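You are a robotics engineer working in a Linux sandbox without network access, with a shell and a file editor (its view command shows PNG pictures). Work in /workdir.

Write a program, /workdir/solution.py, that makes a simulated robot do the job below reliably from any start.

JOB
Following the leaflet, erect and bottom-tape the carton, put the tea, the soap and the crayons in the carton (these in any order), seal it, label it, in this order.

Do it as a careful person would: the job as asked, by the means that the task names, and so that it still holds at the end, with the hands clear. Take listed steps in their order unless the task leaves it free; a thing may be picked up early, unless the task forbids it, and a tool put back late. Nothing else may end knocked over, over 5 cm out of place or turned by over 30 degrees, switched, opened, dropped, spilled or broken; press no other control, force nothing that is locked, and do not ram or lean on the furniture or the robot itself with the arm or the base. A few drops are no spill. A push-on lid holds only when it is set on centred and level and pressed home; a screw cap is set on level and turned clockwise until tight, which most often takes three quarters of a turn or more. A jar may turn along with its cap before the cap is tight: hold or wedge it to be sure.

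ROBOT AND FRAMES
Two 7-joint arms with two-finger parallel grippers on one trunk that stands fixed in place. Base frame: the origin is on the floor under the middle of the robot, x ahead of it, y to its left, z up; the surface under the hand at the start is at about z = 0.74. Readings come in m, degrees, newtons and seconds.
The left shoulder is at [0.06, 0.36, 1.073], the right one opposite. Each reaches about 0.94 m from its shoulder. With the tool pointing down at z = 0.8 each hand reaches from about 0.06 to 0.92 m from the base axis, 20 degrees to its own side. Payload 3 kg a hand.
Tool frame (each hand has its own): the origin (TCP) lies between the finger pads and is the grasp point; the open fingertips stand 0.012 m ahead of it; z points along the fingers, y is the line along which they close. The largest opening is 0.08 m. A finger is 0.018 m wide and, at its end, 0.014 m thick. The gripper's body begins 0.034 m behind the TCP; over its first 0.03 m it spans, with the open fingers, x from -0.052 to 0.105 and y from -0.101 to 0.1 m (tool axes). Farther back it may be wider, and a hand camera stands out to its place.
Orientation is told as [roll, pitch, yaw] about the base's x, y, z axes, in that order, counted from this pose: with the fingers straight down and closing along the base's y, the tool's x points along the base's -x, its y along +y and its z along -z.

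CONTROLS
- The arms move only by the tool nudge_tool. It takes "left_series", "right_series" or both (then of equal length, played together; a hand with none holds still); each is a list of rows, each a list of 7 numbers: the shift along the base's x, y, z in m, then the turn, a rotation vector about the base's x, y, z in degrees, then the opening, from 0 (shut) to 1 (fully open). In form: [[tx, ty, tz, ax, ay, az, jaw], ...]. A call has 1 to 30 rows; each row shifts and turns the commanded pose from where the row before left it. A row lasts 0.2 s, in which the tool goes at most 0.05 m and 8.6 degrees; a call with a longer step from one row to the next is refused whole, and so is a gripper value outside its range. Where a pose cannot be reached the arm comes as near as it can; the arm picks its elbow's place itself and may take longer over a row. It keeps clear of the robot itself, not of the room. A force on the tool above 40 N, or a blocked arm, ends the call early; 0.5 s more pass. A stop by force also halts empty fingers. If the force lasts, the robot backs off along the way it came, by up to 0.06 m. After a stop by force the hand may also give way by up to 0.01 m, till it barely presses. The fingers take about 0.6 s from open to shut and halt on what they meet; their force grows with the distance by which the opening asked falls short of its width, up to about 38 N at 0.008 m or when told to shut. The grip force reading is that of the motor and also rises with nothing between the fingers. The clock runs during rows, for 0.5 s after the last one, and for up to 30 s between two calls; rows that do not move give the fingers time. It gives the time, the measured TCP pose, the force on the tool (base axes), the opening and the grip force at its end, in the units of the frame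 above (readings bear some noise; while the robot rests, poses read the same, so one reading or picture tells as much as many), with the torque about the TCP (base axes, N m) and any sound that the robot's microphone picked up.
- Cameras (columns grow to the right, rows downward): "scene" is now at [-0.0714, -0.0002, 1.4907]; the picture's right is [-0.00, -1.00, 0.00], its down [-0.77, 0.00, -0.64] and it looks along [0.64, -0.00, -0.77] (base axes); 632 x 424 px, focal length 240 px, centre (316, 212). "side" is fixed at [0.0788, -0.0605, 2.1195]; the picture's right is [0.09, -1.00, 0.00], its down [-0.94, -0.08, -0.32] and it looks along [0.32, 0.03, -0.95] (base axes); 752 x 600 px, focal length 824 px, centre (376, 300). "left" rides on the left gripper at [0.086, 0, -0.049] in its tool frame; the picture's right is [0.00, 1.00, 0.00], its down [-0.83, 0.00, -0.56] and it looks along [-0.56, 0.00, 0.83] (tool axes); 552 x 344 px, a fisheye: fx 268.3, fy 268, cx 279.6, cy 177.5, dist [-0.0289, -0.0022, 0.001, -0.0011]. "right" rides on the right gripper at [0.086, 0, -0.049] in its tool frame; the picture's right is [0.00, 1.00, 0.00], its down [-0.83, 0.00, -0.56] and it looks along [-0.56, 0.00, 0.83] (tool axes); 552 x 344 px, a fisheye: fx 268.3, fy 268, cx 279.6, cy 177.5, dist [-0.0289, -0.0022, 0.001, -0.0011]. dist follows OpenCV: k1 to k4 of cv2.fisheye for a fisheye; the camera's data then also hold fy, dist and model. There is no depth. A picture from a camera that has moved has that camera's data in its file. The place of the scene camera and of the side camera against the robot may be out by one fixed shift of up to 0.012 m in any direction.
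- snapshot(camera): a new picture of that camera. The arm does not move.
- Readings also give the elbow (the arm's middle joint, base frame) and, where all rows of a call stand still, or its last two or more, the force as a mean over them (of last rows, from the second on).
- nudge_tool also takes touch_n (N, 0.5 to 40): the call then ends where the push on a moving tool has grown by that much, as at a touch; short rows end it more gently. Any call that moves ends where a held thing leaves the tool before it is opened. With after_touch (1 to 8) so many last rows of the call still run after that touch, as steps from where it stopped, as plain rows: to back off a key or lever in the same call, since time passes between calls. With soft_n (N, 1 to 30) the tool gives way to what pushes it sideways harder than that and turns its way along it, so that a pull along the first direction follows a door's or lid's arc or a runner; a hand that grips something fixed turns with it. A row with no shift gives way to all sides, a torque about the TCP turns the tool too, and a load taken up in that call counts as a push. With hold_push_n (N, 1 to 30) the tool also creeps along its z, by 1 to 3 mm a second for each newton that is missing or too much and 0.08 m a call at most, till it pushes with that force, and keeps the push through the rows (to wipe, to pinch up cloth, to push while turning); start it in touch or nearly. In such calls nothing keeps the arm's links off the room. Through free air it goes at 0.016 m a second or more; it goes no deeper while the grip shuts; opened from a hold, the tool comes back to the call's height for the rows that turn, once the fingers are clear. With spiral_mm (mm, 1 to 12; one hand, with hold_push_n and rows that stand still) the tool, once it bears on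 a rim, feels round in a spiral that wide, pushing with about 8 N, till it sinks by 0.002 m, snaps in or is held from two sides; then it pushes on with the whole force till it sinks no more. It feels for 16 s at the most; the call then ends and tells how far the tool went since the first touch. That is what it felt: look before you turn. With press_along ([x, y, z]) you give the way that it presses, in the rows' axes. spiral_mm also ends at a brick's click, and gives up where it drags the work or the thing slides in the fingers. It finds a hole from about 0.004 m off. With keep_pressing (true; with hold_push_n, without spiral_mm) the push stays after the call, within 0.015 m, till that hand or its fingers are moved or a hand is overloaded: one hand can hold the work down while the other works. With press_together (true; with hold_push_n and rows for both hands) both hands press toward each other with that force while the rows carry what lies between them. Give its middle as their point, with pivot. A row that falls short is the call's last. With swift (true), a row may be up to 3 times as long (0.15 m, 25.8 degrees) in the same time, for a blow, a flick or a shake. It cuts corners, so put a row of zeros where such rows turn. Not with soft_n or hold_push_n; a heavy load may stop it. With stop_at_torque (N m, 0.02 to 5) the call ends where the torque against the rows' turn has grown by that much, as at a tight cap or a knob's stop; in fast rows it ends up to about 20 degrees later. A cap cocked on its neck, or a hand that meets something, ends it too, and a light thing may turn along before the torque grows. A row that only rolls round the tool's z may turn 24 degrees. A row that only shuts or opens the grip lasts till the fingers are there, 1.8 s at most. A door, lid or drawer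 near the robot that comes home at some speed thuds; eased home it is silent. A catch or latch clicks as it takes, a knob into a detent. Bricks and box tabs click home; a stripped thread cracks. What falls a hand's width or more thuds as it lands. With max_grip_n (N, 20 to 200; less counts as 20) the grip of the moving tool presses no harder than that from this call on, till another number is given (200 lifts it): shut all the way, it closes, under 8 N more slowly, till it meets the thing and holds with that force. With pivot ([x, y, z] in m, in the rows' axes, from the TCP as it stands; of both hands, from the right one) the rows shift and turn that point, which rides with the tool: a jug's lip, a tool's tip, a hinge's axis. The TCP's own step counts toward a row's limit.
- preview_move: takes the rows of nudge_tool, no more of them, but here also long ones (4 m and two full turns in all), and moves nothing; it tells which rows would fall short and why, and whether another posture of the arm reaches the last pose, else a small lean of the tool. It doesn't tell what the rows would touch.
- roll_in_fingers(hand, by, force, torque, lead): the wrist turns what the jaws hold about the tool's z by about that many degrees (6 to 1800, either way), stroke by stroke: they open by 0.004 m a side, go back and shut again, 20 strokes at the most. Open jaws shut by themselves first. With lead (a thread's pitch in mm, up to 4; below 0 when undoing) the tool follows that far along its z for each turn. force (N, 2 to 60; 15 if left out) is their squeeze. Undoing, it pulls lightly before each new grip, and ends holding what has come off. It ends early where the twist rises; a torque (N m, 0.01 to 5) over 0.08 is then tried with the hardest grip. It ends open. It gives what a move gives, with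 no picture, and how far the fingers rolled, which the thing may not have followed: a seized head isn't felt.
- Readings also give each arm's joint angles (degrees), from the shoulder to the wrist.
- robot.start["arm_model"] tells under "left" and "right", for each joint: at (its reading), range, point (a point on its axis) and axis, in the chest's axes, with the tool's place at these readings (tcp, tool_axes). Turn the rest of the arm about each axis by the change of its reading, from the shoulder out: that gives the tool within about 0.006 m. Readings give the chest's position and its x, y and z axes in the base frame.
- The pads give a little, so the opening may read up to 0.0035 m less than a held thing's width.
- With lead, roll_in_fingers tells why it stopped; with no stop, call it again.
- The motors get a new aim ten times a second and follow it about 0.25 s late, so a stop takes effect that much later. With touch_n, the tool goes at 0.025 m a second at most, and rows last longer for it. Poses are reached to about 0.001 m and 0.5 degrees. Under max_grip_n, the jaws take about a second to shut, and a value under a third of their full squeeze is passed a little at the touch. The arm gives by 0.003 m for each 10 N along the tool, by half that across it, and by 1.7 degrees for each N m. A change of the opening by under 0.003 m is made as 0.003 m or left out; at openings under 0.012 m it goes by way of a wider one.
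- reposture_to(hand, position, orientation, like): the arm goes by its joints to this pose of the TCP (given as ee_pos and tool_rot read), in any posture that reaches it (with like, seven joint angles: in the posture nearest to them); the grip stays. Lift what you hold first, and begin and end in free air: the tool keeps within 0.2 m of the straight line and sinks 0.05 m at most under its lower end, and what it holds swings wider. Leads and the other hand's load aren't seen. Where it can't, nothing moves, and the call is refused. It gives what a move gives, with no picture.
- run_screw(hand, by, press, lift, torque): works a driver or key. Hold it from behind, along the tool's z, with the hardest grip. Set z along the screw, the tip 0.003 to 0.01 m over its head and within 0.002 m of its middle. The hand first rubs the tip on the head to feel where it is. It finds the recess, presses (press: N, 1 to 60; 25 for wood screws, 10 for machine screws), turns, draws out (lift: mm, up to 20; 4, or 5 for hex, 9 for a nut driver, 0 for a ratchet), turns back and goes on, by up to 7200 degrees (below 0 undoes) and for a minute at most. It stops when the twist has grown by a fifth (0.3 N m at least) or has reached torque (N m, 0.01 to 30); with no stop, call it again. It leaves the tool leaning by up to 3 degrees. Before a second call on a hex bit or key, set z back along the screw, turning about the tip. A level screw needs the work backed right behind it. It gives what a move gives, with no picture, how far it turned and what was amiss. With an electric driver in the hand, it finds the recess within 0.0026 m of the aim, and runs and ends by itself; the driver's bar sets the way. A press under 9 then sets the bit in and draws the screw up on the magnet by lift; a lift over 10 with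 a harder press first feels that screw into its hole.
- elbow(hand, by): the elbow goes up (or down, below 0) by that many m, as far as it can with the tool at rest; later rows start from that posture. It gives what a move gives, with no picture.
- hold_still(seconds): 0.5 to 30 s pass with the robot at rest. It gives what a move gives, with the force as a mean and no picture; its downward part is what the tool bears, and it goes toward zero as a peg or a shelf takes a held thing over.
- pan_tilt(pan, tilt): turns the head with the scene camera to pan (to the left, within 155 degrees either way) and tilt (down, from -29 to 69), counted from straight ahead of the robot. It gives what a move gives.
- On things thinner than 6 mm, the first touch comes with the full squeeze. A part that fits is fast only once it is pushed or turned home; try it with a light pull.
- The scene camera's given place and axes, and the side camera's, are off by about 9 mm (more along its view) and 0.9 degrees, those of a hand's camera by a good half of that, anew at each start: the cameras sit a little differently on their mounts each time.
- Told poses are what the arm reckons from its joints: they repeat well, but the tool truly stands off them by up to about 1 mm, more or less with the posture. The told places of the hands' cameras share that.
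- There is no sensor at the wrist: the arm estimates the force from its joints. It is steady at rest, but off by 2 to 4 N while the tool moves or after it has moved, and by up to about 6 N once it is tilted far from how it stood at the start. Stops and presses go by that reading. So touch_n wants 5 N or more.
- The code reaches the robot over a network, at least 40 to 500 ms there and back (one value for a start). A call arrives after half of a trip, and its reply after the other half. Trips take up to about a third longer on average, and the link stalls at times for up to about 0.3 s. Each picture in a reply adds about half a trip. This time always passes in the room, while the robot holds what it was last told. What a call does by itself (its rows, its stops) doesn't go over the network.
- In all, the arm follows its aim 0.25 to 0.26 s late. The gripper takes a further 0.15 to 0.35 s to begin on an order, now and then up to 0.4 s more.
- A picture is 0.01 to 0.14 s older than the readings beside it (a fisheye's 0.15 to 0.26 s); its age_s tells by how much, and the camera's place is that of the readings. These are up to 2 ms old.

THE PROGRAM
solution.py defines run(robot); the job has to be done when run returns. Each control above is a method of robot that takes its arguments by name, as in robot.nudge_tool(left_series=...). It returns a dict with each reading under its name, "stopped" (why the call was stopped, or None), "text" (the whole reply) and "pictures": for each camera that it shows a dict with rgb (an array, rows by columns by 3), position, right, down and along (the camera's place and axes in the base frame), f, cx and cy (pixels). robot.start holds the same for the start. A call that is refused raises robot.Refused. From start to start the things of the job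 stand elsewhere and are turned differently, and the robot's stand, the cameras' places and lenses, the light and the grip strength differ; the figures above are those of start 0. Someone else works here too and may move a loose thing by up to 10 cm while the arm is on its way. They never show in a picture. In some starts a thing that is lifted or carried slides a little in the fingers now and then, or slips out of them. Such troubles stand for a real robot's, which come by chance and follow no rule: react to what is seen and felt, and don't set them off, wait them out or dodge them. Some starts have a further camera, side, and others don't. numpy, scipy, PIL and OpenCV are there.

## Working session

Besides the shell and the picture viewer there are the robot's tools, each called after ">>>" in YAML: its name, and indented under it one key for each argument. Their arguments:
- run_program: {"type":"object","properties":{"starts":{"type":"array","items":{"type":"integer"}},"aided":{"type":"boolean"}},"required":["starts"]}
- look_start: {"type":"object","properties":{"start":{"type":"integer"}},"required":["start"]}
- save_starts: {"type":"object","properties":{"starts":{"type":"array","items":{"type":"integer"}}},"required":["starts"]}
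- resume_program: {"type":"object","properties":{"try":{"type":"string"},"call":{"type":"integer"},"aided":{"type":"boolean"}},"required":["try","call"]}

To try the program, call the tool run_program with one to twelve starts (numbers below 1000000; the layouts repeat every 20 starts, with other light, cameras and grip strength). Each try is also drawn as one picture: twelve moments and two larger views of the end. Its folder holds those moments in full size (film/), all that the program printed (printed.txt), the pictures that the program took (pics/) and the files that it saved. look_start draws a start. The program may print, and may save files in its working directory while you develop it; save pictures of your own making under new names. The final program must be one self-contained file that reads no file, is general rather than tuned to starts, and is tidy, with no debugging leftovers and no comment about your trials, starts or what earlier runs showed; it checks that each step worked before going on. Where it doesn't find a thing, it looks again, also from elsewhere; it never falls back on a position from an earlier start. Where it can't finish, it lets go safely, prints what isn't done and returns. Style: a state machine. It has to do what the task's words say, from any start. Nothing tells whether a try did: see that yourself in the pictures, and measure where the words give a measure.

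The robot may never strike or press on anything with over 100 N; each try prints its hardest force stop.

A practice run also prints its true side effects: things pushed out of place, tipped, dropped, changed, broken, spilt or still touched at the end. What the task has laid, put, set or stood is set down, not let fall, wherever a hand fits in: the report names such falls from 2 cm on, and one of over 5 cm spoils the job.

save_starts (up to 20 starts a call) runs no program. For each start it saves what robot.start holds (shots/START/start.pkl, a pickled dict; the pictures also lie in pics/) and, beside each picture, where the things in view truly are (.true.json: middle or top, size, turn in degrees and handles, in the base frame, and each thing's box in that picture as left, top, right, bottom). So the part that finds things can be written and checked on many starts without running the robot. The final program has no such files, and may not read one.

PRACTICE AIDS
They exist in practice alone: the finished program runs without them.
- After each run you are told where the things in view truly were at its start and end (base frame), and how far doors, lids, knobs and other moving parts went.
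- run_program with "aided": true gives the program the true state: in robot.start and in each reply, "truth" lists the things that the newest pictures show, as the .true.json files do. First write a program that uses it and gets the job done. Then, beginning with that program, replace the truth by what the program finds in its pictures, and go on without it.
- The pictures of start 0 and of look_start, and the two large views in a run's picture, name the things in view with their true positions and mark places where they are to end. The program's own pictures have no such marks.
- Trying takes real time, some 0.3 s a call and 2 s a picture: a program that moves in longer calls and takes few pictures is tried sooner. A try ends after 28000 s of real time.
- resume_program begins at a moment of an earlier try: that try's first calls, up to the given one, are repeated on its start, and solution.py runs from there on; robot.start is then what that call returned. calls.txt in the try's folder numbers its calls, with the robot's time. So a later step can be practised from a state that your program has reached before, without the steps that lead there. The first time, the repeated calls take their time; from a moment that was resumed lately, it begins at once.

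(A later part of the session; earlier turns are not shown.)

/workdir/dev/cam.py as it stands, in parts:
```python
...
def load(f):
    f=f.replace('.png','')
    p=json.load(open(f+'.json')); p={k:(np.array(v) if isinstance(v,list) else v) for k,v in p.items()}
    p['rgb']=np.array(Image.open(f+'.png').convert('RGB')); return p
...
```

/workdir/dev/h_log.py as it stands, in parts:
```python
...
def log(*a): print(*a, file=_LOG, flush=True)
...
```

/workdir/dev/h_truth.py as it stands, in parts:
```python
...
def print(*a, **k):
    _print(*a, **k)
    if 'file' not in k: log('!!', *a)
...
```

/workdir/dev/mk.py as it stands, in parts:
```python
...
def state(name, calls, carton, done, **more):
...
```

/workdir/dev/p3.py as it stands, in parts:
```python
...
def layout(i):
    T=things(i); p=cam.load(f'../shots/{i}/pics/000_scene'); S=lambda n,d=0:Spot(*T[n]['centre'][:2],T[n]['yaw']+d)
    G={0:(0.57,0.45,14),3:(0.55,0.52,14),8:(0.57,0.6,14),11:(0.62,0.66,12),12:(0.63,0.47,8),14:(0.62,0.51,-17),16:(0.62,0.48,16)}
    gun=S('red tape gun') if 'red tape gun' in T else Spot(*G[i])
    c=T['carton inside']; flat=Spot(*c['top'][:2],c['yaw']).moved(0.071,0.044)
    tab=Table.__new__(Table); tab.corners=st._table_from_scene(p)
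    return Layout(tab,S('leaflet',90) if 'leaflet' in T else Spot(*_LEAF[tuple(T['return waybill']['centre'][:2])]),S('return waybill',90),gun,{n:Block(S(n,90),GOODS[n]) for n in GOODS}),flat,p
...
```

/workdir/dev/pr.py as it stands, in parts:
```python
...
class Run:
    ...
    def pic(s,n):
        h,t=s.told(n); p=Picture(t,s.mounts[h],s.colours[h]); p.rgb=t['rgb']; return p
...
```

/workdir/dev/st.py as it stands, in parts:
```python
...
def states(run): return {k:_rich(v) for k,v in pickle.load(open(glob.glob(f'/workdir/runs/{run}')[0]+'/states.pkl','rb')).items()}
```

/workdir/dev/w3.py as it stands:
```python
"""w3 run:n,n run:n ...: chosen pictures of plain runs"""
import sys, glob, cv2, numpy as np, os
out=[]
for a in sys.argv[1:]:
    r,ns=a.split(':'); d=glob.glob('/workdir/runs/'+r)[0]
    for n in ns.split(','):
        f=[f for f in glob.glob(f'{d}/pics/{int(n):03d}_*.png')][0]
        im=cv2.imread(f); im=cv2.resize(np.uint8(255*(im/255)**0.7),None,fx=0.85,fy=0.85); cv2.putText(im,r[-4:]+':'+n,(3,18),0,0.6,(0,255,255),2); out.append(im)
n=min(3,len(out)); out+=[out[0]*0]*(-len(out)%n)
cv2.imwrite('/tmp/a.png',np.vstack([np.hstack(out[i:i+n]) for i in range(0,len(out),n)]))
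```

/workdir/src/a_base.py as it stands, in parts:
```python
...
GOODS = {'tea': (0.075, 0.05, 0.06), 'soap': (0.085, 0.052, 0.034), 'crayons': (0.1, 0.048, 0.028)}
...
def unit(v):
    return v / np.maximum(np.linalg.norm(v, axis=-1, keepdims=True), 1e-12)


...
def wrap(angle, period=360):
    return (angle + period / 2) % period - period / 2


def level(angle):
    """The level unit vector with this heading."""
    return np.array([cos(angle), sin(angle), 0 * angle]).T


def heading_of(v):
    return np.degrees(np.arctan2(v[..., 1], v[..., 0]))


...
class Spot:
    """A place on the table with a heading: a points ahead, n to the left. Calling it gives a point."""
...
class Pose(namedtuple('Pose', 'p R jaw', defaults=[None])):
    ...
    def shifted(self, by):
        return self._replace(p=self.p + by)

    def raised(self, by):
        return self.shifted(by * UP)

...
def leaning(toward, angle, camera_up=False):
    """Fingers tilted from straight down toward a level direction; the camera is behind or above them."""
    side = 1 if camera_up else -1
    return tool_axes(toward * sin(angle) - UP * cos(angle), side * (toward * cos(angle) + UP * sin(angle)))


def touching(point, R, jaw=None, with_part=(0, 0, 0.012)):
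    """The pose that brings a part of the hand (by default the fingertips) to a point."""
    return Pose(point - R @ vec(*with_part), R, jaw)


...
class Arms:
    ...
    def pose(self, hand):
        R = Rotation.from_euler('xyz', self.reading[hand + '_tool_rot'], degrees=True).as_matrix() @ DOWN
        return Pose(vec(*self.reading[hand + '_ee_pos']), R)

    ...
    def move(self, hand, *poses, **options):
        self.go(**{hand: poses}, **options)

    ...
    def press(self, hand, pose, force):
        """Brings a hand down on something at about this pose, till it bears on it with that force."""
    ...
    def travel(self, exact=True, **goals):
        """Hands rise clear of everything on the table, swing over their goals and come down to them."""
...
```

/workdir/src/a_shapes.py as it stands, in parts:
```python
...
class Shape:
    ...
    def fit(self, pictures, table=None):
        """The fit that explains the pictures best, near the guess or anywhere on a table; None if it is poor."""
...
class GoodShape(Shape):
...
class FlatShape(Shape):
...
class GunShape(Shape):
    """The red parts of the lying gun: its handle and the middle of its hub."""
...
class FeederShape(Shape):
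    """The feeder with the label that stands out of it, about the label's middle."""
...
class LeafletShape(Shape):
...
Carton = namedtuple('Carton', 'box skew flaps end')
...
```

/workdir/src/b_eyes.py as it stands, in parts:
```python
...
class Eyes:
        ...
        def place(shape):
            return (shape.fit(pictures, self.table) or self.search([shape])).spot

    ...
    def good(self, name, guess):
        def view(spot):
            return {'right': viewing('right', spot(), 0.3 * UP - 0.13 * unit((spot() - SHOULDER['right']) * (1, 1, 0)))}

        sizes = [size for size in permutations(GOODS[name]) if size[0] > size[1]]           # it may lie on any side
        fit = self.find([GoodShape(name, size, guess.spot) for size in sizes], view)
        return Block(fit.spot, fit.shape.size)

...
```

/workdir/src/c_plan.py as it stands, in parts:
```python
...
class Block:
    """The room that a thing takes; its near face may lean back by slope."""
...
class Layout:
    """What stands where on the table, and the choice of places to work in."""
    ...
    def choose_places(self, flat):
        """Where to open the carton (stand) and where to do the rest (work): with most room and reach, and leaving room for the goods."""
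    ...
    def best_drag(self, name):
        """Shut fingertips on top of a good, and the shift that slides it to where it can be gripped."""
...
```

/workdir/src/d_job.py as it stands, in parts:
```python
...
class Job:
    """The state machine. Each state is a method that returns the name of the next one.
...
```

```bash
cd /workdir && export OMP_NUM_THREADS=1 && for s in 131 134; do echo $s; grep -n "" runs/099_start$s/calls.txt | sed -n 330,580p | awk '{printf "%s:%d:%s ", substr($1,1,3),$2,substr($4,1,1)}'; echo; ls runs/099_start$s/pics | grep png | awk -F_ '$1>330 && $1<640 {printf "%s%s ",$1,substr($2,1,1)}'; echo; done
```

```text
131
330:649:n 331:650:h 332:650:s 333:654:r 334:655:n 335:656:n 336:658:r 337:659:n 338:661:h 339:661:s 340:662:n 341:664:h 342:665:n 343:666:n 344:668:n 345:670:r 346:670:n 347:673:r 348:675:r 349:676:n 350:677:h 351:677:s 352:677:s 353:683:r 354:684:n 355:685:h 356:685:s 357:689:n 358:690:r 359:691:n 360:692:h 361:692:s 362:696:r 363:697:n 364:698:n 365:700:r 366:702:n 367:703:h 368:703:s 369:705:n 370:706:n 371:708:n 372:712:r 373:714:n 374:717:n 375:719:n 376:721:n 377:722:n 378:725:r 379:728:r 380:729:n 381:730:h 382:730:s 383:730:s 384:736:r 385:737:n 386:738:h 387:738:s 388:742:r 389:743:n 390:744:n 391:747:r 392:749:n 393:750:h 394:750:s 395:752:n 396:754:n 397:756:n 398:761:r 399:762:n 400:765:n 401:767:n 402:769:n 403:770:n 404:772:r 405:775:r 406:776:n 407:777:h 408:777:s 409:777:s 410:782:r 411:783:n 412:784:h 413:784:s 414:787:n 415:789:r 416:791:n 417:792:n 418:793:n 419:796:n 420:799:n 421:801:r 422:802:n 423:803:h 424:803:s 425:807:n 426:808:r 427:810:n 428:811:n 429:812:n 430:813:n 431:815:n 432:817:n 433:819:r 434:820:n 435:821:h 436:821:s 437:825:r 438:826:n 439:827:n 440:832:r 441:834:n 442:835:h 443:835:s 444:836:n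 445:838:n 446:841:n 447:847:r 448:848:n 449:851:n 450:853:n 451:855:n 452:856:n 453:858:r 454:861:r 455:862:n 456:863:h 457:863:s 458:863:s 459:869:r 460:871:r 461:873:n 462:879:n 463:881:n 464:883:n 465:885:n 466:886:n 467:888:r 468:891:r 469:892:n 470:893:h 471:893:s 472:893:s 473:898:r 474:901:r 475:903:n 476:910:n 477:912:n 478:913:n 479:915:n 480:916:n 481:919:r 482:921:r 483:922:n 484:923:h 485:924:s 486:924:s 487:930:r 488:932:r 489:934:n 490:937:n 491:943:n 492:944:n 493:946:n 494:949:r 495:951:n 496:958:n 497:959:n 498:967:h 499:969:n 500:970:n 501:974:r 502:978:r 503:979:n 504:980:h 505:980:s 506:980:s 507:985:r 508:986:n 509:987:h 510:987:s 511:991:n 512:996:r 513:998:n 514:999:n 515:1000:h 516:1001:s 517:1003:n 518:1005:n 519:1006:h 520:1006:s 521:1009:n 522:1013:n 523:1015:e 524:1017:r 525:1019:r 526:1020:h 527:1020:s 528:1023:h 529:1023:s 530:1026:r 531:1027:n 532:1029:n 533:1030:n 534:1031:n 535:1032:n 536:1033:n 537:1036:n 538:1040:n 539:1042:n 540:1043:h 541:1043:s 542:1044:n 543:1045:n 544:1046:n 545:1048:n 546:1052:n 547:1053:h 548:1053:s 549:1060:n 550:1062:n 551:1064:n 552:1065:n 553:1066:n 554:1067:n 555:1068:n 556:1069:h 557:1069:s 558:1076:n 559:1077:n 560:1079:n 561:1083:n 562:1084:n 563:1087:r 564:1089:n 565:1090:n 566:1091:r 567:1093:r 568:1098:n 569:1102:n 570:1103:n 571:1104:n 572:1106:n 573:1112:r 574:1113:n 575:1114:h 576:1114:s 577:1118:n 578:1120:r 579:1122:r 580:1123:n 
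331l 337l 338r 342r 358l 359r 372l 373r 377r 385r 397l 398r 402r 408r 415r 431l 432r 436r 443r 458l 459r 463r 474r 487r 494r 509l 510r 524l 525r 539l 540r 560l 561r 565l 572l 576l 583r 585l 597l 605l 614l 634l 
134
330:748:r 331:750:r 332:751:n 333:753:h 334:753:s 335:754:s 336:762:r 337:763:n 338:765:h 339:765:s 340:767:n 341:770:r 342:776:r 343:778:n 344:780:n 345:787:n 346:793:n 347:795:n 348:797:n 349:799:n 350:802:r 351:806:r 352:807:n 353:808:h 354:809:s 355:809:s 356:817:r 357:818:r 358:822:n 359:825:n 360:830:h 361:832:n 362:834:n 363:837:r 364:838:r 365:840:n 366:841:h 367:842:s 368:842:s 369:848:r 370:850:n 371:851:h 372:852:s 373:857:r 374:858:n 375:860:n 376:861:r 377:863:n 378:865:h 379:865:s 380:867:n 381:869:n 382:872:n 383:875:r 384:877:h 385:878:n 386:880:n 387:882:r 388:884:n 389:887:r 390:889:r 391:890:n 392:892:h 393:892:s 394:893:s 395:899:r 396:901:n 397:902:h 398:903:s 399:907:n 400:909:r 401:912:n 402:913:h 403:913:s 404:917:n 405:921:r 406:924:n 407:925:n 408:927:n 409:928:n 410:929:n 411:931:n 412:933:h 413:934:n 414:936:n 415:938:n 416:941:r 417:945:r 418:947:n 419:950:r 420:952:r 421:954:n 422:955:h 423:955:s 424:956:s 425:962:r 426:963:n 427:965:h 428:965:s 429:969:n 430:973:r 431:976:n 432:977:n 433:978:n 434:980:n 435:981:n 436:982:n 437:984:h 438:986:n 439:987:n 440:989:n 441:992:r 442:997:r 443:999:n 444:1002:r 445:1004:r 446:1005:n 447:1007:h 448:1007:s 449:1008:s 450:1013:r 451:1015:n 452:1016:h 453:1017:s 454:1021:n 455:1025:r 456:1027:n 457:1028:n 458:1030:n 459:1031:n 460:1032:n 461:1034:n 462:1036:h 463:1037:n 464:1039:n 465:1041:n 466:1044:r 467:1048:r 468:1050:n 469:1053:r 470:1055:r 471:1056:n 472:1058:h 473:1058:s 474:1059:s 475:1065:r 476:1066:n 477:1068:h 478:1068:s 479:1072:n 480:1076:r 481:1079:n 482:1080:n 483:1081:n 484:1082:n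 485:1084:n 486:1087:n 487:1091:r 488:1092:n 489:1094:h 490:1094:s 491:1099:r 492:1100:n 493:1102:n 494:1104:r 495:1106:n 496:1108:h 497:1108:s 498:1110:n 499:1113:n 500:1115:n 501:1118:r 502:1120:n 503:1124:n 504:1127:n 505:1128:n 506:1130:n 507:1133:r 508:1136:r 509:1138:n 510:1139:h 511:1140:s 512:1141:s 513:1147:r 514:1148:n 515:1150:h 516:1150:s 517:1155:r 518:1156:n 519:1158:n 520:1161:r 521:1163:n 522:1165:h 523:1165:s 524:1167:n 525:1169:n 526:1173:n 527:1178:r 528:1180:n 529:1184:n 530:1185:n 531:1187:n 532:1189:n 533:1191:r 534:1195:r 535:1197:n 536:1198:h 537:1198:s 538:1199:s 539:1205:r 540:1206:n 541:1208:h 542:1208:s 543:1214:r 544:1215:n 545:1216:n 546:1219:r 547:1222:n 548:1223:h 549:1224:s 550:1226:n 551:1228:n 552:1231:n 553:1235:r 554:1237:n 555:1240:n 556:1242:n 557:1244:n 558:1245:n 559:1248:r 560:1252:r 561:1253:n 562:1255:h 563:1255:s 564:1256:s 565:1262:r 566:1264:r 567:1266:n 568:1273:n 569:1275:n 570:1277:n 571:1280:n 572:1281:n 573:1284:r 574:1286:r 575:1288:n 576:1290:h 577:1290:s 578:1291:s 579:1297:r 580:1299:r 
335l 344l 353l 374l 381l 382r 386r 402l 403r 416l 417r 421r 428r 443l 444r 448r 453r 474l 475r 479r 500l 501r 505r 526l 527r 531r 544r 551r 567l 568r 572r 579r 594l 595r 599r 606r 620l 621r 635l 636r 
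```

```bash
cd /workdir && export OMP_NUM_THREADS=1 && python dev/w3.py 099_start134:421,428,448,453,479,505,531,544 099_start131:337,338,342,358 && cp /tmp/a.png /tmp/b.png; sed -n 300,345p runs/099_start131/calls.txt | awk '{printf "%s:%d:%s ", $1,$2,substr($4,1,1)}'; ls runs/099_start134/film
```

```text
300:577:n 301:579:r 302:586:r 303:587:n 304:589:n 305:596:n 306:601:n 307:603:n 308:604:n 309:606:n 310:609:r 311:613:r 312:614:n 313:615:h 314:615:s 315:615:s 316:622:r 317:624:r 318:625:n 319:629:n 320:633:h 321:635:n 322:637:n 323:638:r 324:640:r 325:641:n 326:642:h 327:642:s 328:642:s 329:648:r 330:649:n 331:650:h 332:650:s 333:654:r 334:655:n 335:656:n 336:658:r 337:659:n 338:661:h 339:661:s 340:662:n 341:664:h 342:665:n 343:666:n 344:668:n 345:670:r 00_0s.png
01_79s.png
02_119s.png
03_185s.png
04_293s.png
05_410s.png
06_633s.png
07_831s.png
08_1025s.png
09_1262s.png
10_1482s.png
11_1735s.png
```

View /tmp/b.png

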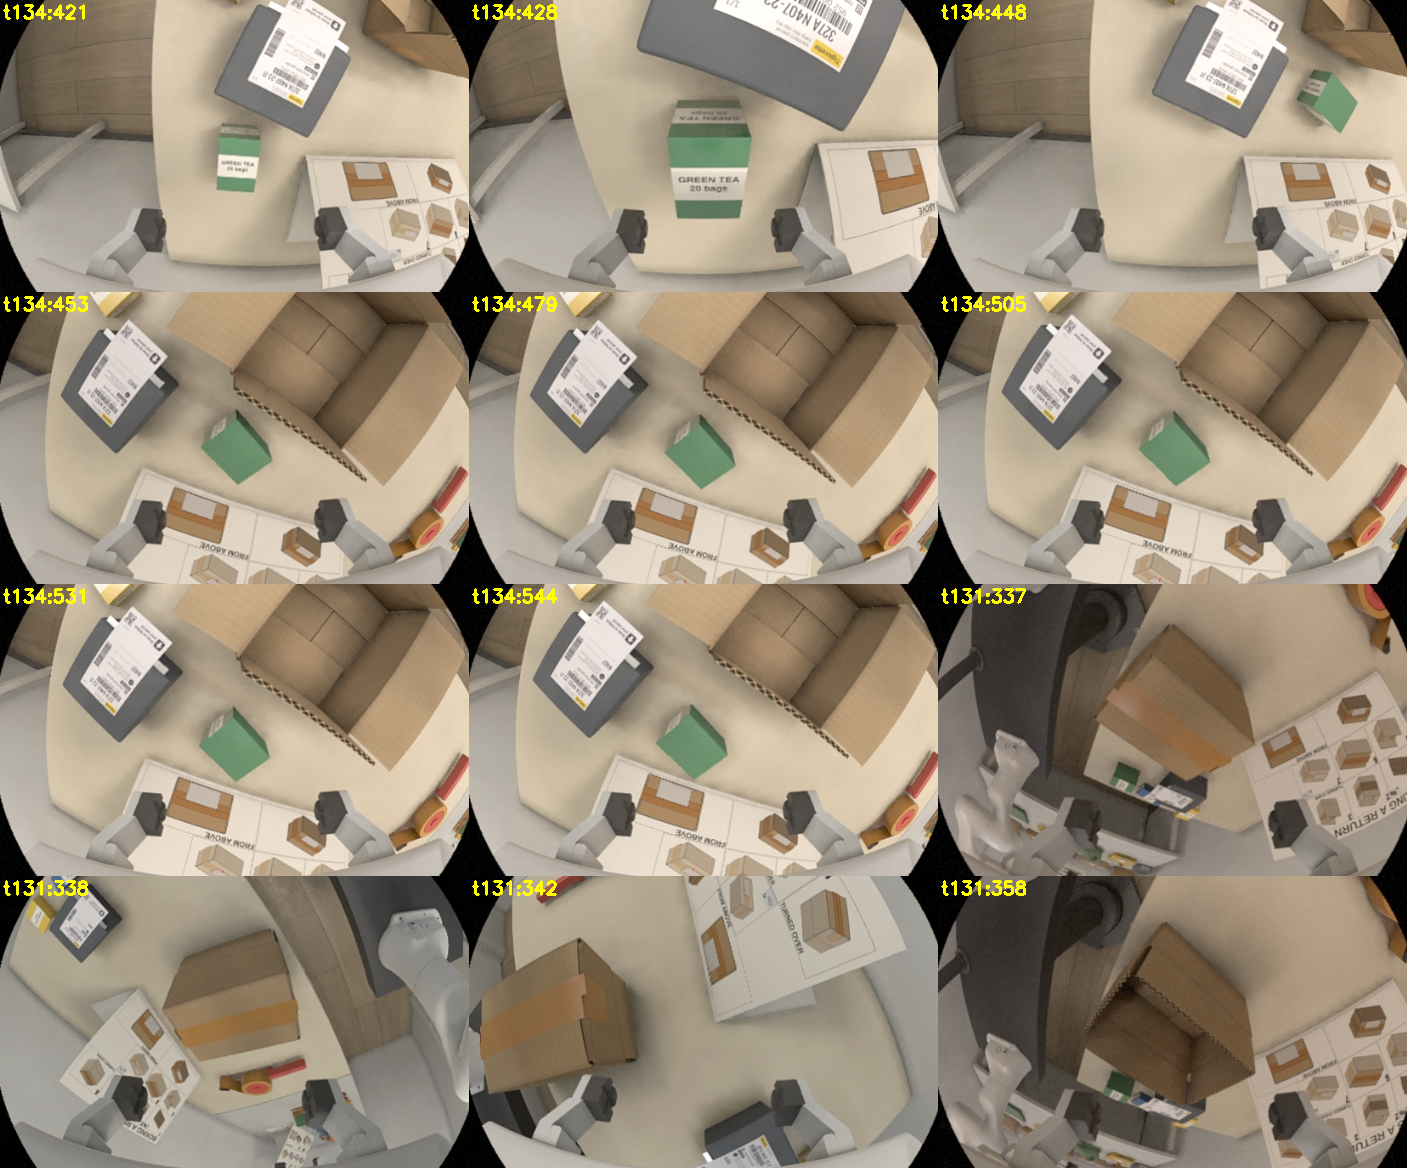

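```bash
cd /workdir && export OMP_NUM_THREADS=1 && python dev/w3.py 099_start131:377,385,402,408,463,474,487,494 099_start134:551 && cp /tmp/a.png /tmp/b.png; cat dev/h_log.py | head -80
```

```text
# ==== dev harness: log + record
import sys as _sys, pickle as _pickle, traceback as _tb, time as _time
_LOG = open('log.txt', 'w'); _T = {}; _N = [0]; _REC = []
def log(*a): print(*a, file=_LOG, flush=True)
def _where():
    f = _sys._getframe(2)
    while f and not f.f_code.co_qualname.startswith(('Job', 'Eyes')): f = f.f_back
    return f'{f.f_code.co_name}+{f.f_lineno - f.f_code.co_firstlineno}' if f else ''
_call = Arms.call
def _logged(self, control, **k):
    _N[0] += 1
    err = None
    try: _call(self, control, **k)
    except Trouble as e: err = e
    except Exception as e: log(_N[0], _where(), control, 'REFUSED', e); raise
    r = self.reading; f = lambda h: ','.join(str(int(round(v))) for v in r[h + '_wrist_force'])
    hs = [h for h in HANDS if h + '_series' in k] or HANDS
    log(_N[0], _where(), control[:5], f"t{r['time_s']:.0f}", *[f"{h[0].upper()} F{f(h)} w{r[h + '_width'] * 1000:.1f} q" + ','.join(str(int(v)) for v in r[h + '_joint angles']) for h in hs],
        *[l[:150] for l in r['text'].splitlines() if l.startswith('heard') or 'out of reach' in l], r['stopped'] or '')
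    if err: raise err
Arms.call = _logged
class _Spy:
    def __init__(s, robot): s.r = robot
    def __getattr__(s, n): return getattr(s.r, n)
    def snapshot(s, camera):
        _N[0] += 1; r = s.r.snapshot(camera=camera); r['pictures'][camera].update(call=_N[0], camera=camera)
        for t in _things(r): _T[t['name']] = dict(t, call=_N[0])
        return r
def _things(r):
    t = r.get('truth') or []
    return t['things'] if isinstance(t, dict) else t
def _plain(v):
    if isinstance(v, Spot): return ('Spot', v.x, v.y, v.heading)
    if isinstance(v, Carton): return ('Carton', *map(_plain, v))
    if isinstance(v, Layout): return ('Layout', {k: _plain(x) for k, x in vars(v).items()})
    if isinstance(v, Block): return ('Block', _plain(v.spot), v.size, v.slope)
    if isinstance(v, Table): return ('Table', v.corners)
    if isinstance(v, Pose): return ('Pose', *v)
    if type(v) is dict: return {k: _plain(x) for k, x in v.items()}
    if type(v) in (list, tuple): return type(v)(map(_plain, v))
    return v
def _rich(v):
    if type(v) is tuple and v and isinstance(v[0], str) and v[0] in ('Spot', 'Carton', 'Block', 'Pose'): return globals()[v[0]](*map(_rich, v[1:]))
    if type(v) is tuple and v and isinstance(v[0], str) and v[0] == 'Layout':
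        L = Layout.__new__(Layout); vars(L).update(_rich(v[1])); return L
    if type(v) is tuple and v and isinstance(v[0], str) and v[0] == 'Table':
        L = Table.__new__(Table); L.corners = v[1]; return L
    if type(v) is dict: return {k: _rich(x) for k, x in v.items()}
    if type(v) in (list, tuple): return type(v)(map(_rich, v))
    return v
_STATES = {}
def _enter(job, name):
    log(f'== {name} @{_N[0]}')
    _STATES[_N[0]] = ({k: _plain(v) for k, v in vars(job).items() if k not in ('arms', 'eyes')} | {'state': name}, _plain(job.arms.aim),
                      {k: _plain(v) for k, v in vars(job.eyes).items() if k not in ('arms', 'robot', 'pictures')})
    _STATES[_N[0]] = _pickle.loads(_pickle.dumps(_STATES[_N[0]]))
    _pickle.dump(_STATES, open('states.pkl', 'wb'))
def _wrap_state(name):
    inner = getattr(Job, name)
    def outer(self, *a, **k):
        if self.state == name and not a: 
            _enter(self, name)
            if name in STOP and _N[0] > _N0[0]: raise SystemExit
        return inner(self, *a, **k)
    setattr(Job, name, outer)
_N0 = [0]
def run(robot):
    for n, v in list(vars(Job).items()):
        if callable(v) and not n.startswith('_') and n != 'run': _wrap_state(n)
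    for t in _things(robot.start): _T[t['name']] = dict(t, call=0)
    job = Job(_Spy(robot)); t0 = _time.time()
    if RESUME:
        _N[0] = _N0[0] = RESUME[0]; j, aim, e = _rich(_pickle.loads(RESUME[1])); vars(job).update(j); vars(job.eyes).update(e); job.arms.aim = aim or job.arms.aim
    try: job.run()
    except SystemExit: print('stopped at', job.state)
    except Exception: log(_tb.format_exc()); print(_N[0], job.state, _tb.format_exc().splitlines()[-1][:200])
    log('real', round(_time.time() - t0), 'cpu', round(_time.process_time()))
```

View /tmp/b.png

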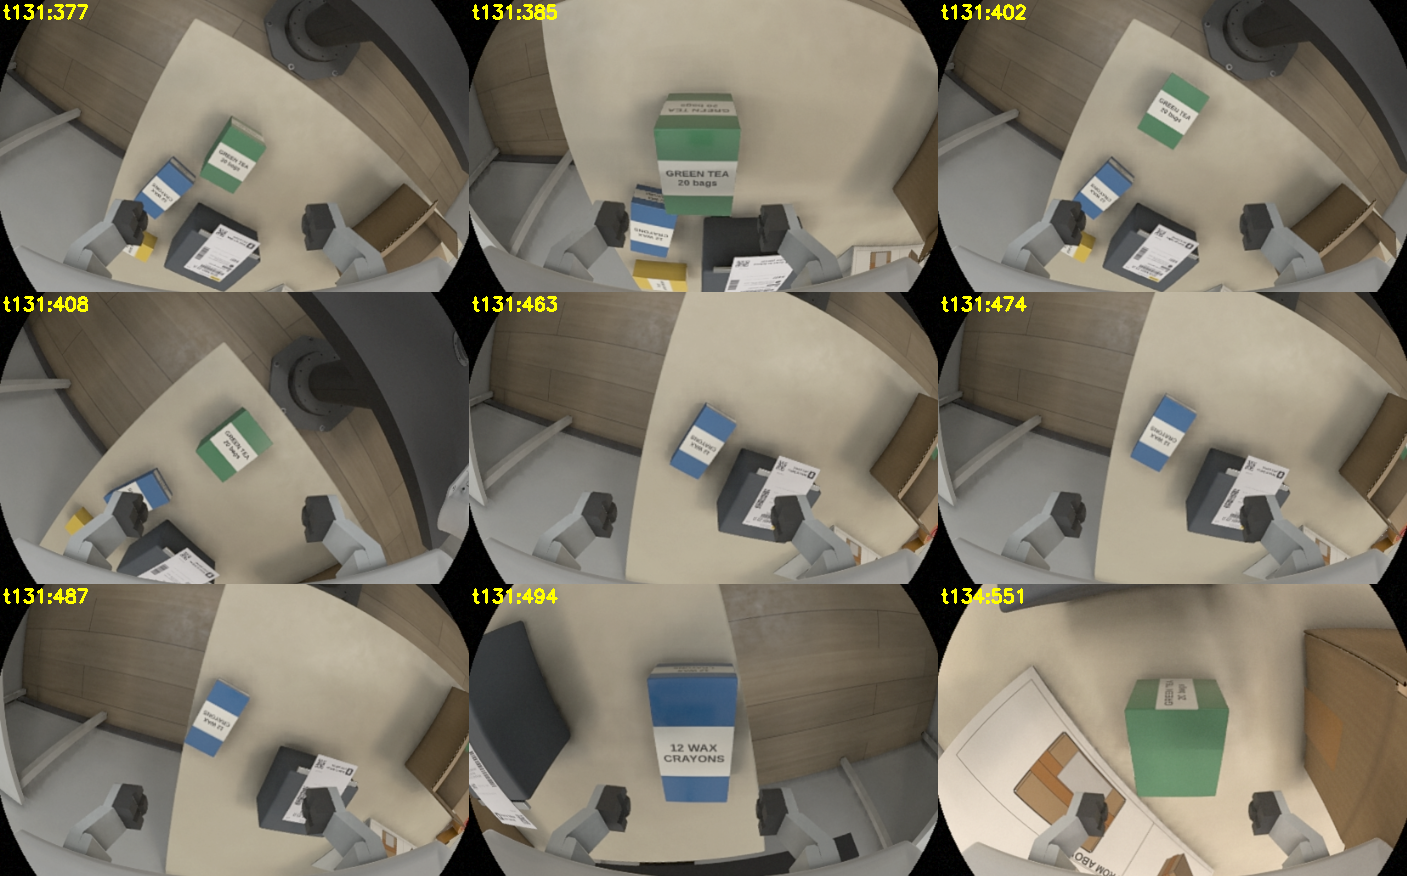

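```bash
cd /workdir/dev && export OMP_NUM_THREADS=1 && cat > z3.py <<'E'
from mk import *
def find(run,name,ns):
    r=Run(run); f=GoodShape(name,GOODS[name]).fit([r.pic(n) for n in ns],r.table); print(name,f.spot); return f.spot
def work(run):
    r=Run(run); P=[r.pic(n) for n in r.first]; place=lambda s:s.fit(P,r.table).spot
    goods={n:Block(place(GoodShape(n,s)),s) for n,s in GOODS.items()}
    L=Layout(r.table,place(LeafletShape()),place(FeederShape()),place(GunShape()),goods); L.choose_places(place(FlatShape())); return L.work
def fix(run):
    f='/workdir/runs/'+run+'/states.pkl'; s=pickle.load(open(f,'rb'))
    for c in s: s[c][0]['gun']=None
    pickle.dump(s,open(f,'wb'))
R='099_start134'
state(R,{388:'inspect'},Carton(work(R),92,(0,0,-67,-67),'top'),Job.STEPS[:2],goods=dict(tea=Spot(0.63,-0.1,0),soap=find(R,'soap',[572]),crayons=find(R,'crayons',[599]))); fix(R)
R='099_start126'
state(R,{353:'inspect'},Carton(Spot(0.436,0.133,-20),92,(0,0,-67,-67),'top'),Job.STEPS[:3],goods=dict(soap=Spot(0.254,-0.256,83))); fix(R)
E
python z3.py; cat > x90.py <<'E'
def _drag(self, name):
    arms, (pose, shift) = self.arms, self.layout.best_drag(name)
    g=self.layout.goods[name]; log('good',g.spot,g.size,'shift',shift,'pose',pose.p,heading_of(-pose.R[:,0]))
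    arms.travel(right=pose.raised(0.02))
    arms.press('right', pose, 9)
    for i in range(8): arms.move('right', arms.aim['right'].shifted(0.004*unit(shift)), step=0.006)
    raise SystemExit
Job.drag=_drag
E
cd .. && ./B resume=99_134@388 stop=recover extra=dev/x90.py
```

```text
soap (0.490, -0.349) heading 59.6
crayons (0.390, -0.350) heading 89.4
099_start134 (0.597, 0.475) heading -9.2 (0.450, -0.050) heading -10.0 (0.835, 0.010) heading 2.2
099_start126 (0.457, 0.443) heading -1.2 (0.440, 0.130) heading -20.0 (0.792, 0.085) heading -2.8
```

>>> resume_program:
  try: "099_start134"
  call: 388

```text
start 134: the program ran to its end; ended at 922 s after 20 calls; force stops 1, the hardest at 40 N; side effects: return tea is still touched; picture: runs/100_start134/film.png
truly, at the start (base frame, m): carton middle [0.456, 0.254, 0.742], turned -6.0 degrees; tea middle [0.515, -0.09, 0.77], turned 55.0 degrees; carton inside top [0.451, 0.209, 0.813], turned -6.0 degrees; soap middle [0.623, -0.059, 0.757], turned 162.0 degrees; crayons middle [0.444, -0.225, 0.754], turned -91.0 degrees; return waybill middle [0.59, -0.257, 0.815], turned -111.0 degrees; label feeder middle [0.615, -0.266, 0.777], turned -111.0 degrees; carton back top flap middle [0.603, 0.326, 0.751], turned to 0.0 degrees (shut 90.0, open 0.0); carton back wall middle [0.595, 0.24, 0.751], turned to 178.0 degrees (shut 90.0, open 0.0); leaflet middle [0.83, 0.009, 0.873], turned -88.0 degrees; carton back bottom flap middle [0.587, 0.154, 0.751], turned to 0.0 degrees (shut 90.0, open 0.0); carton right bottom flap middle [0.617, 0.155, 0.744], turned to -0.0 degrees (shut 90.0, open 0.0); red tape gun middle [0.597, 0.472, 0.769], turned -10.0 degrees; carton front top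 flap middle [0.464, 0.34, 0.742], turned to 0.0 degrees (shut 90.0, open 0.0); carton left top flap middle [0.434, 0.339, 0.748], turned to 0.0 degrees (shut 90.0, open 0.0); carton left wall middle [0.426, 0.257, 0.748], turned to 2.0 degrees (shut 90.0, open 0.0)
truly, at the end (base frame, m): carton middle [0.455, 0.022, 0.792], turned -10.0 degrees; tea middle [0.642, -0.089, 0.765], turned 8.0 degrees; carton inside top [0.443, -0.048, 0.748], turned -10.0 degrees; soap middle [0.489, -0.35, 0.757], turned 150.0 degrees; crayons middle [0.39, -0.35, 0.754], turned 0.0 degrees; return waybill middle [0.59, -0.257, 0.815], turned -111.0 degrees; carton right wall middle [0.546, -0.067, 0.792], turned to 87.3 degrees (shut 90.0, open 0.0); carton right top flap middle [0.546, -0.067, 0.875], turned to 0.1 degrees (shut 90.0, open 0.0); carton right bottom flap middle [0.511, -0.062, 0.746], turned to 89.8 degrees (shut 90.0, open 0.0); label feeder middle [0.615, -0.266, 0.777], turned -111.0 degrees; leaflet middle [0.83, 0.009, 0.873], turned -88.0 degrees; carton back wall middle [0.436, -0.12, 0.792], turned to 92.7 degrees (shut 90.0, open 0.0); carton back bottom flap middle [0.443, -0.085, 0.742], turned to 90.1 degrees (shut 90.0, open 0.0); carton front bottom flap middle [0.449, -0.013, 0.742], turned to 90.2 degrees (shut 90.0, open 0.0); carton front top flap middle [0.461, 0.055, 0.857], turned to -67.3 degrees (shut 90.0, open 0.0); carton left top flap middle [0.345, -0.031, 0.875], turned to -1.1 degrees (shut 90.0, open 0.0)
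truly, parts that move: carton back top flap turns from 90 (shut) to 0 (open) degrees: 0 at the start, -118.1 to 5.7 on the way, -68.8 at the end; carton back wall turns from 90 (shut) to 0 (open) degrees: 178 at the start, 45 to 178 on the way, 92.7 at the end; carton back bottom flap turns from 90 (shut) to 0 (open) degrees: 0 at the start, -80.2 to 90.3 on the way, 90.1 at the end; carton right bottom flap turns from 90 (shut) to 0 (open) degrees: -0 at the start, -0 to 108.1 on the way, 89.8 at the end; carton front top flap turns from 90 (shut) to 0 (open) degrees: 0 at the start, -115.6 to 3.2 on the way, -67.3 at the end; carton left top flap turns from 90 (shut) to 0 (open) degrees: 0 at the start, -1.3 to 0 on the way, -1.1 at the end; carton left wall turns from 90 (shut) to 0 (open) degrees: 2 at the start, 2 to 135 on the way, 87.3 at the end; carton front bottom flap turns from 90 (shut) to 0 (open) degrees: 0 at the start, -78.7 to 91 on the way, 90.2 at the end
pack: stopped in row 1 (right hand): the force on the tool passed its limit at 40 N (the readings are from after the stop); the commanded pose is now the measured one
stopped at recover
```

```bash
cd /workdir && d=$(ls -d runs/* | tail -1); echo $d; cut -c1-150 $d/log.txt | tail -25
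```

```text
runs/100_start134
389 snapshots+3 repos t887 L F-1,0,-1 w79.6 q37,-27,0,149,8,49,-24 R F-2,-1,-2 w80.0 q2,-20,0,123,11,91,0 
390 snapshots+3 repos t890 L F0,-1,-3 w79.6 q37,-27,0,149,8,49,-24 R F-1,2,1 w80.0 q21,-28,1,147,11,58,-47 
391 snapshots+3 nudge t891 L F0,0,-1 w79.6 q37,-26,0,150,8,48,-24 R F-1,1,-2 w80.0 q21,-27,1,149,11,56,-47 
392 snapshots+4 hold_ t892 L F0,0,-1 w79.6 q37,-26,0,150,8,48,-24 R F-1,2,-2 w80.0 q21,-27,1,149,11,56,-47 
   see carton  447 -48 -10 92 -2.5 1.0 -69 -68   (0.93, 0.59, 72971, True)
== pack @394
395 snapshots+3 repos t899 L F-1,-1,-1 w79.6 q37,-26,0,150,8,48,-24 R F-3,0,0 w80.0 q22,10,1,103,0,77,0 
396 snapshots+3 nudge t901 R F-2,0,-3 w80.0 q22,15,1,110,0,64,0 
397 snapshots+4 hold_ t902 L F-1,-1,-2 w79.6 q37,-26,0,150,8,48,-24 R F-2,0,-4 w80.0 q22,15,1,110,0,64,0 
   see good tea 633 -84 65 (0.075, 0.06, 0.05)  (0.67, 0.33, 3582, False) (0.7, 0.64, 6589, True) (0.65, 0.32, 3294, False)
good (0.633, -0.084) heading 65.2 (0.075, 0.06, 0.05) shift [ 0.03464102 -0.02        0.        ] pose [ 0.6325  -0.08425  0.802  ] 150.0
399 put_aside+3 nudge t907 R F0,-1,-1 w80.0 q22,10,2,103,0,77,0 
400 put_aside+3 repos t911 L F-1,-1,-2 w79.6 q37,-26,0,150,8,48,-24 R F-2,0,-1 w80.0 q21,15,4,98,-1,66,-123 
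401 put_aside+3 nudge t913 R F-1,-1,0 w0.0 q23,35,2,107,-2,37,-123 
402 put_aside+3 nudge t914 R F-2,-1,0 w0.0 q23,36,2,107,-2,36,-122 
403 put_aside+3 nudge t916 R F-2,-1,3 w0.0 q23,37,2,107,-2,35,-122 
404 put_aside+3 nudge t917 R F-4,-2,7 w0.0 q23,37,2,107,-2,35,-122 
405 put_aside+3 nudge t918 R F-4,2,7 w0.0 q23,37,2,106,-2,35,-123 
406 put_aside+3 nudge t919 R F-3,-1,6 w0.0 q22,38,2,105,-2,36,-123 
407 put_aside+3 nudge t920 R F-4,0,6 w0.0 q23,38,1,105,-1,36,-124 
408 put_aside+3 nudge t922 R F-1,0,1 w0.0 q23,38,1,105,-1,36,-124 stopped in row 1 (right hand): the force on the tool passed its limit at 40 N (the r
!! pack: stopped in row 1 (right hand): the force on the tool passed its limit at 40 N (the readings are from after the stop); the commanded pose is n
== recover @408
!! stopped at recover
real 41 cpu 7
```

```bash
cd /workdir/dev && cat > x90.py <<'E'
def _drag(self, name):
    arms = self.arms
    home=self.layout.goods[name].spot.origin
    for lean,jaw,force in ((0,0.0,9),(-20,0.0,9),(0,0.3,9),(-20,0.3,9),(-8,0,9)):
        for k in range(4):
            g=self.layout.goods[name]
            goal=home+(0.025*level(-30) if k%2==0 else -0.01*level(-30))
            shift=goal-g.spot.origin
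            pose=touching(g.spot(up=g.size[2]), leaning(level(150), lean), jaw)
            try:
                arms.travel(right=pose.raised(0.02)); arms.press('right', pose, force)
                arms.move('right', arms.aim['right'].shifted(shift), step=0.006); res='ok'
            except Trouble as e: res=str(e)[:30]
            F=arms.force('right').round()
            n=self.layout.goods[name]=self.eyes.good(name,g)
            log('##',lean,jaw,res,F,'asked',(shift*1000).round(),'got',((n.spot.origin-g.spot.origin)*1000).round(),round(wrap(n.spot.heading-g.spot.heading,180)))
    raise SystemExit
Job.drag=_drag
E
cd .. && ./B resume=99_134@388 stop=recover extra=dev/x90.py
```

```text
(no output)
```

>>> resume_program:
  try: "099_start134"
  call: 388

```text
start 134: the program ran to its end; ended at 1427 s after 259 calls; force stops 3, the hardest at 40 N; side effects: none; picture: runs/101_start134/film.png
truly, at the start (base frame, m): carton middle [0.456, 0.254, 0.742], turned -6.0 degrees; tea middle [0.515, -0.09, 0.77], turned 55.0 degrees; carton inside top [0.451, 0.209, 0.813], turned -6.0 degrees; soap middle [0.623, -0.059, 0.757], turned 162.0 degrees; crayons middle [0.444, -0.225, 0.754], turned -91.0 degrees; return waybill middle [0.59, -0.257, 0.815], turned -111.0 degrees; label feeder middle [0.615, -0.266, 0.777], turned -111.0 degrees; carton back top flap middle [0.603, 0.326, 0.751], turned to 0.0 degrees (shut 90.0, open 0.0); carton back wall middle [0.595, 0.24, 0.751], turned to 178.0 degrees (shut 90.0, open 0.0); leaflet middle [0.83, 0.009, 0.873], turned -88.0 degrees; carton back bottom flap middle [0.587, 0.154, 0.751], turned to 0.0 degrees (shut 90.0, open 0.0); carton right bottom flap middle [0.617, 0.155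, 0.744], turned to -0.0 degrees (shut 90.0, open 0.0); red tape gun middle [0.597, 0.472, 0.769], turned -10.0 degrees; carton front top flap middle [0.464, 0.34, 0.742], turned to 0.0 degrees (shut 90.0, open 0.0); carton left top flap middle [0.434, 0.339, 0.748], turned to 0.0 degrees (shut 90.0, open 0.0); carton left wall middle [0.426, 0.257, 0.748], turned to 2.0 degrees (shut 90.0, open 0.0)
truly, at the end (base frame, m): carton middle [0.448, 0.024, 0.792], turned -11.0 degrees; tea middle [0.625, -0.08, 0.765], turned 102.0 degrees; carton inside top [0.435, -0.046, 0.748], turned -11.0 degrees; soap middle [0.489, -0.35, 0.757], turned 150.0 degrees; crayons middle [0.39, -0.35, 0.754], turned 0.0 degrees; return waybill middle [0.59, -0.257, 0.815], turned -111.0 degrees; carton right top flap middle [0.537, -0.066, 0.875], turned to 1.5 degrees (shut 90.0, open 0.0); carton right wall middle [0.538, -0.066, 0.792], turned to 87.3 degrees (shut 90.0, open 0.0); carton back top flap middle [0.421, -0.151, 0.856], turned to -68.6 degrees (shut 90.0, open 0.0); carton front top flap middle [0.454, 0.056, 0.857], turned to -67.1 degrees (shut 90.0, open 0.0); carton left top flap middle [0.337, -0.028, 0.875], turned to -1.0 degrees (shut 90.0, open 0.0); label feeder middle [0.615, -0.266, 0.777], turned -111.0 degrees; carton back wall middle [0.427, -0.118, 0.792], turned to 92.7 degrees (shut 90.0, open 0.0); carton right bottom flap middle [0.503, -0.061, 0.746], turned to 89.8 degrees (shut 90.0, open 0.0); carton back bottom flap middle [0.434, -0.083, 0.742], turned to 90.0 degrees (shut 90.0, open 0.0); carton left wall middle [0.338, -0.028, 0.792], turned to 87.3 degrees (shut 90.0, open 0.0)
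truly, parts that move: carton back top flap turns from 90 (shut) to 0 (open) degrees: 0 at the start, -68.8 to 0 on the way, -68.6 at the end; carton back wall turns from 90 (shut) to 0 (open) degrees: 178 at the start, 92.7 to 178 on the way, 92.7 at the end; carton back bottom flap turns from 90 (shut) to 0 (open) degrees: 0 at the start, 0 to 90.1 on the way, 90 at the end; carton right bottom flap turns from 90 (shut) to 0 (open) degrees: -0 at the start, -0 to 89.8 on the way, 89.8 at the end; carton front top flap turns from 90 (shut) to 0 (open) degrees: 0 at the start, -67.3 to 0 on the way, -67.1 at the end; carton left top flap turns from 90 (shut) to 0 (open) degrees: 0 at the start, -1.1 to 0 on the way, -1 at the end; carton left wall turns from 90 (shut) to 0 (open) degrees: 2 at the start, 2 to 87.3 on the way, 87.3 at the end; carton right top flap turns from 90 (shut) to 0 (open) degrees: 0.1 at the start, 0.1 to 2 on the way, 1.5 at the end
stopped at pack
```

```bash
cd /workdir && d=$(ls -d runs/* | tail -1); echo $d; grep '##' $d/log.txt | cut -c1-150
```

```text
runs/101_start134
## 0 0.0 stopped in row 3 (right hand): [-3. -0. -1.] asked [ 22. -12.   0.] got [ 3. -1.  0.] 0
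## 0 0.0 ok [-1. -0.  5.] asked [-11.   6.   0.] got [-10.   5.   0.] 0
## 0 0.0 ok [-3.  0. 11.] asked [ 29. -17.   0.] got [ 27. -15.   0.] 0
## 0 0.0 ok [ 1. -2.  5.] asked [-28.  15.   0.] got [-26.  14.   0.] 0
## -20 0.0 ok [-6. -1.  8.] asked [ 29. -16.   0.] got [ 28. -15.   0.] 0
## -20 0.0 ok [ 0. -2.  7.] asked [-30.  16.   0.] got [-35.  10.   0.] 1
## -20 0.0 there is nothing under the rig [-3. -1.  0.] asked [ 35. -12.   0.] got [6. 4. 0.] -1
## -20 0.0 ok [ 0. -4.  8.] asked [-1.  1.  0.] got [-1.  1.  0.] 0
## 0 0.3 ok [-4.  0. 11.] asked [ 30. -17.   0.] got [ 27. -15.   0.] 0
## 0 0.3 ok [-1. -1.  5.] asked [-28.  16.   0.] got [-27.  15.   0.] 0
## 0 0.3 stopped in row 2 (right hand): [-2. -1. -1.] asked [ 29. -17.   0.] got [2. 0. 0.] 0
## 0 0.3 ok [-0. -2.  5.] asked [-3.  1.  0.] got [-3.  0.  0.] 0
## -20 0.3 ok [-5. -2.  9.] asked [ 30. -17.   0.] got [ 30. -16.   0.] 0
## -20 0.3 ok [ 3. -0.  8.] asked [-30.  17.   0.] got [-30.  18.   0.] 0
## -20 0.3 ok [-5. -0.  9.] asked [ 30. -19.   0.] got [ 30. -17.   0.] 0
## -20 0.3 ok [ 1. -2.  8.] asked [-30.  16.   0.] got [-30.  17.   0.] 0
## -8 0 stopped in row 5 (right hand): [-1. -2. -1.] asked [ 30. -18.   0.] got [13. -7.  0.] 0
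## -8 0 ok [ 0. -1.  5.] asked [-14.   7.   0.] got [-12.   6.   0.] 0
## -8 0 ok [-4.  1.  9.] asked [ 29. -17.   0.] got [ 27. -16.   0.] 0
## -8 0 ok [-5. -3.  7.] asked [-29.  16.   0.] got [-34.  11.   0.] 2
```

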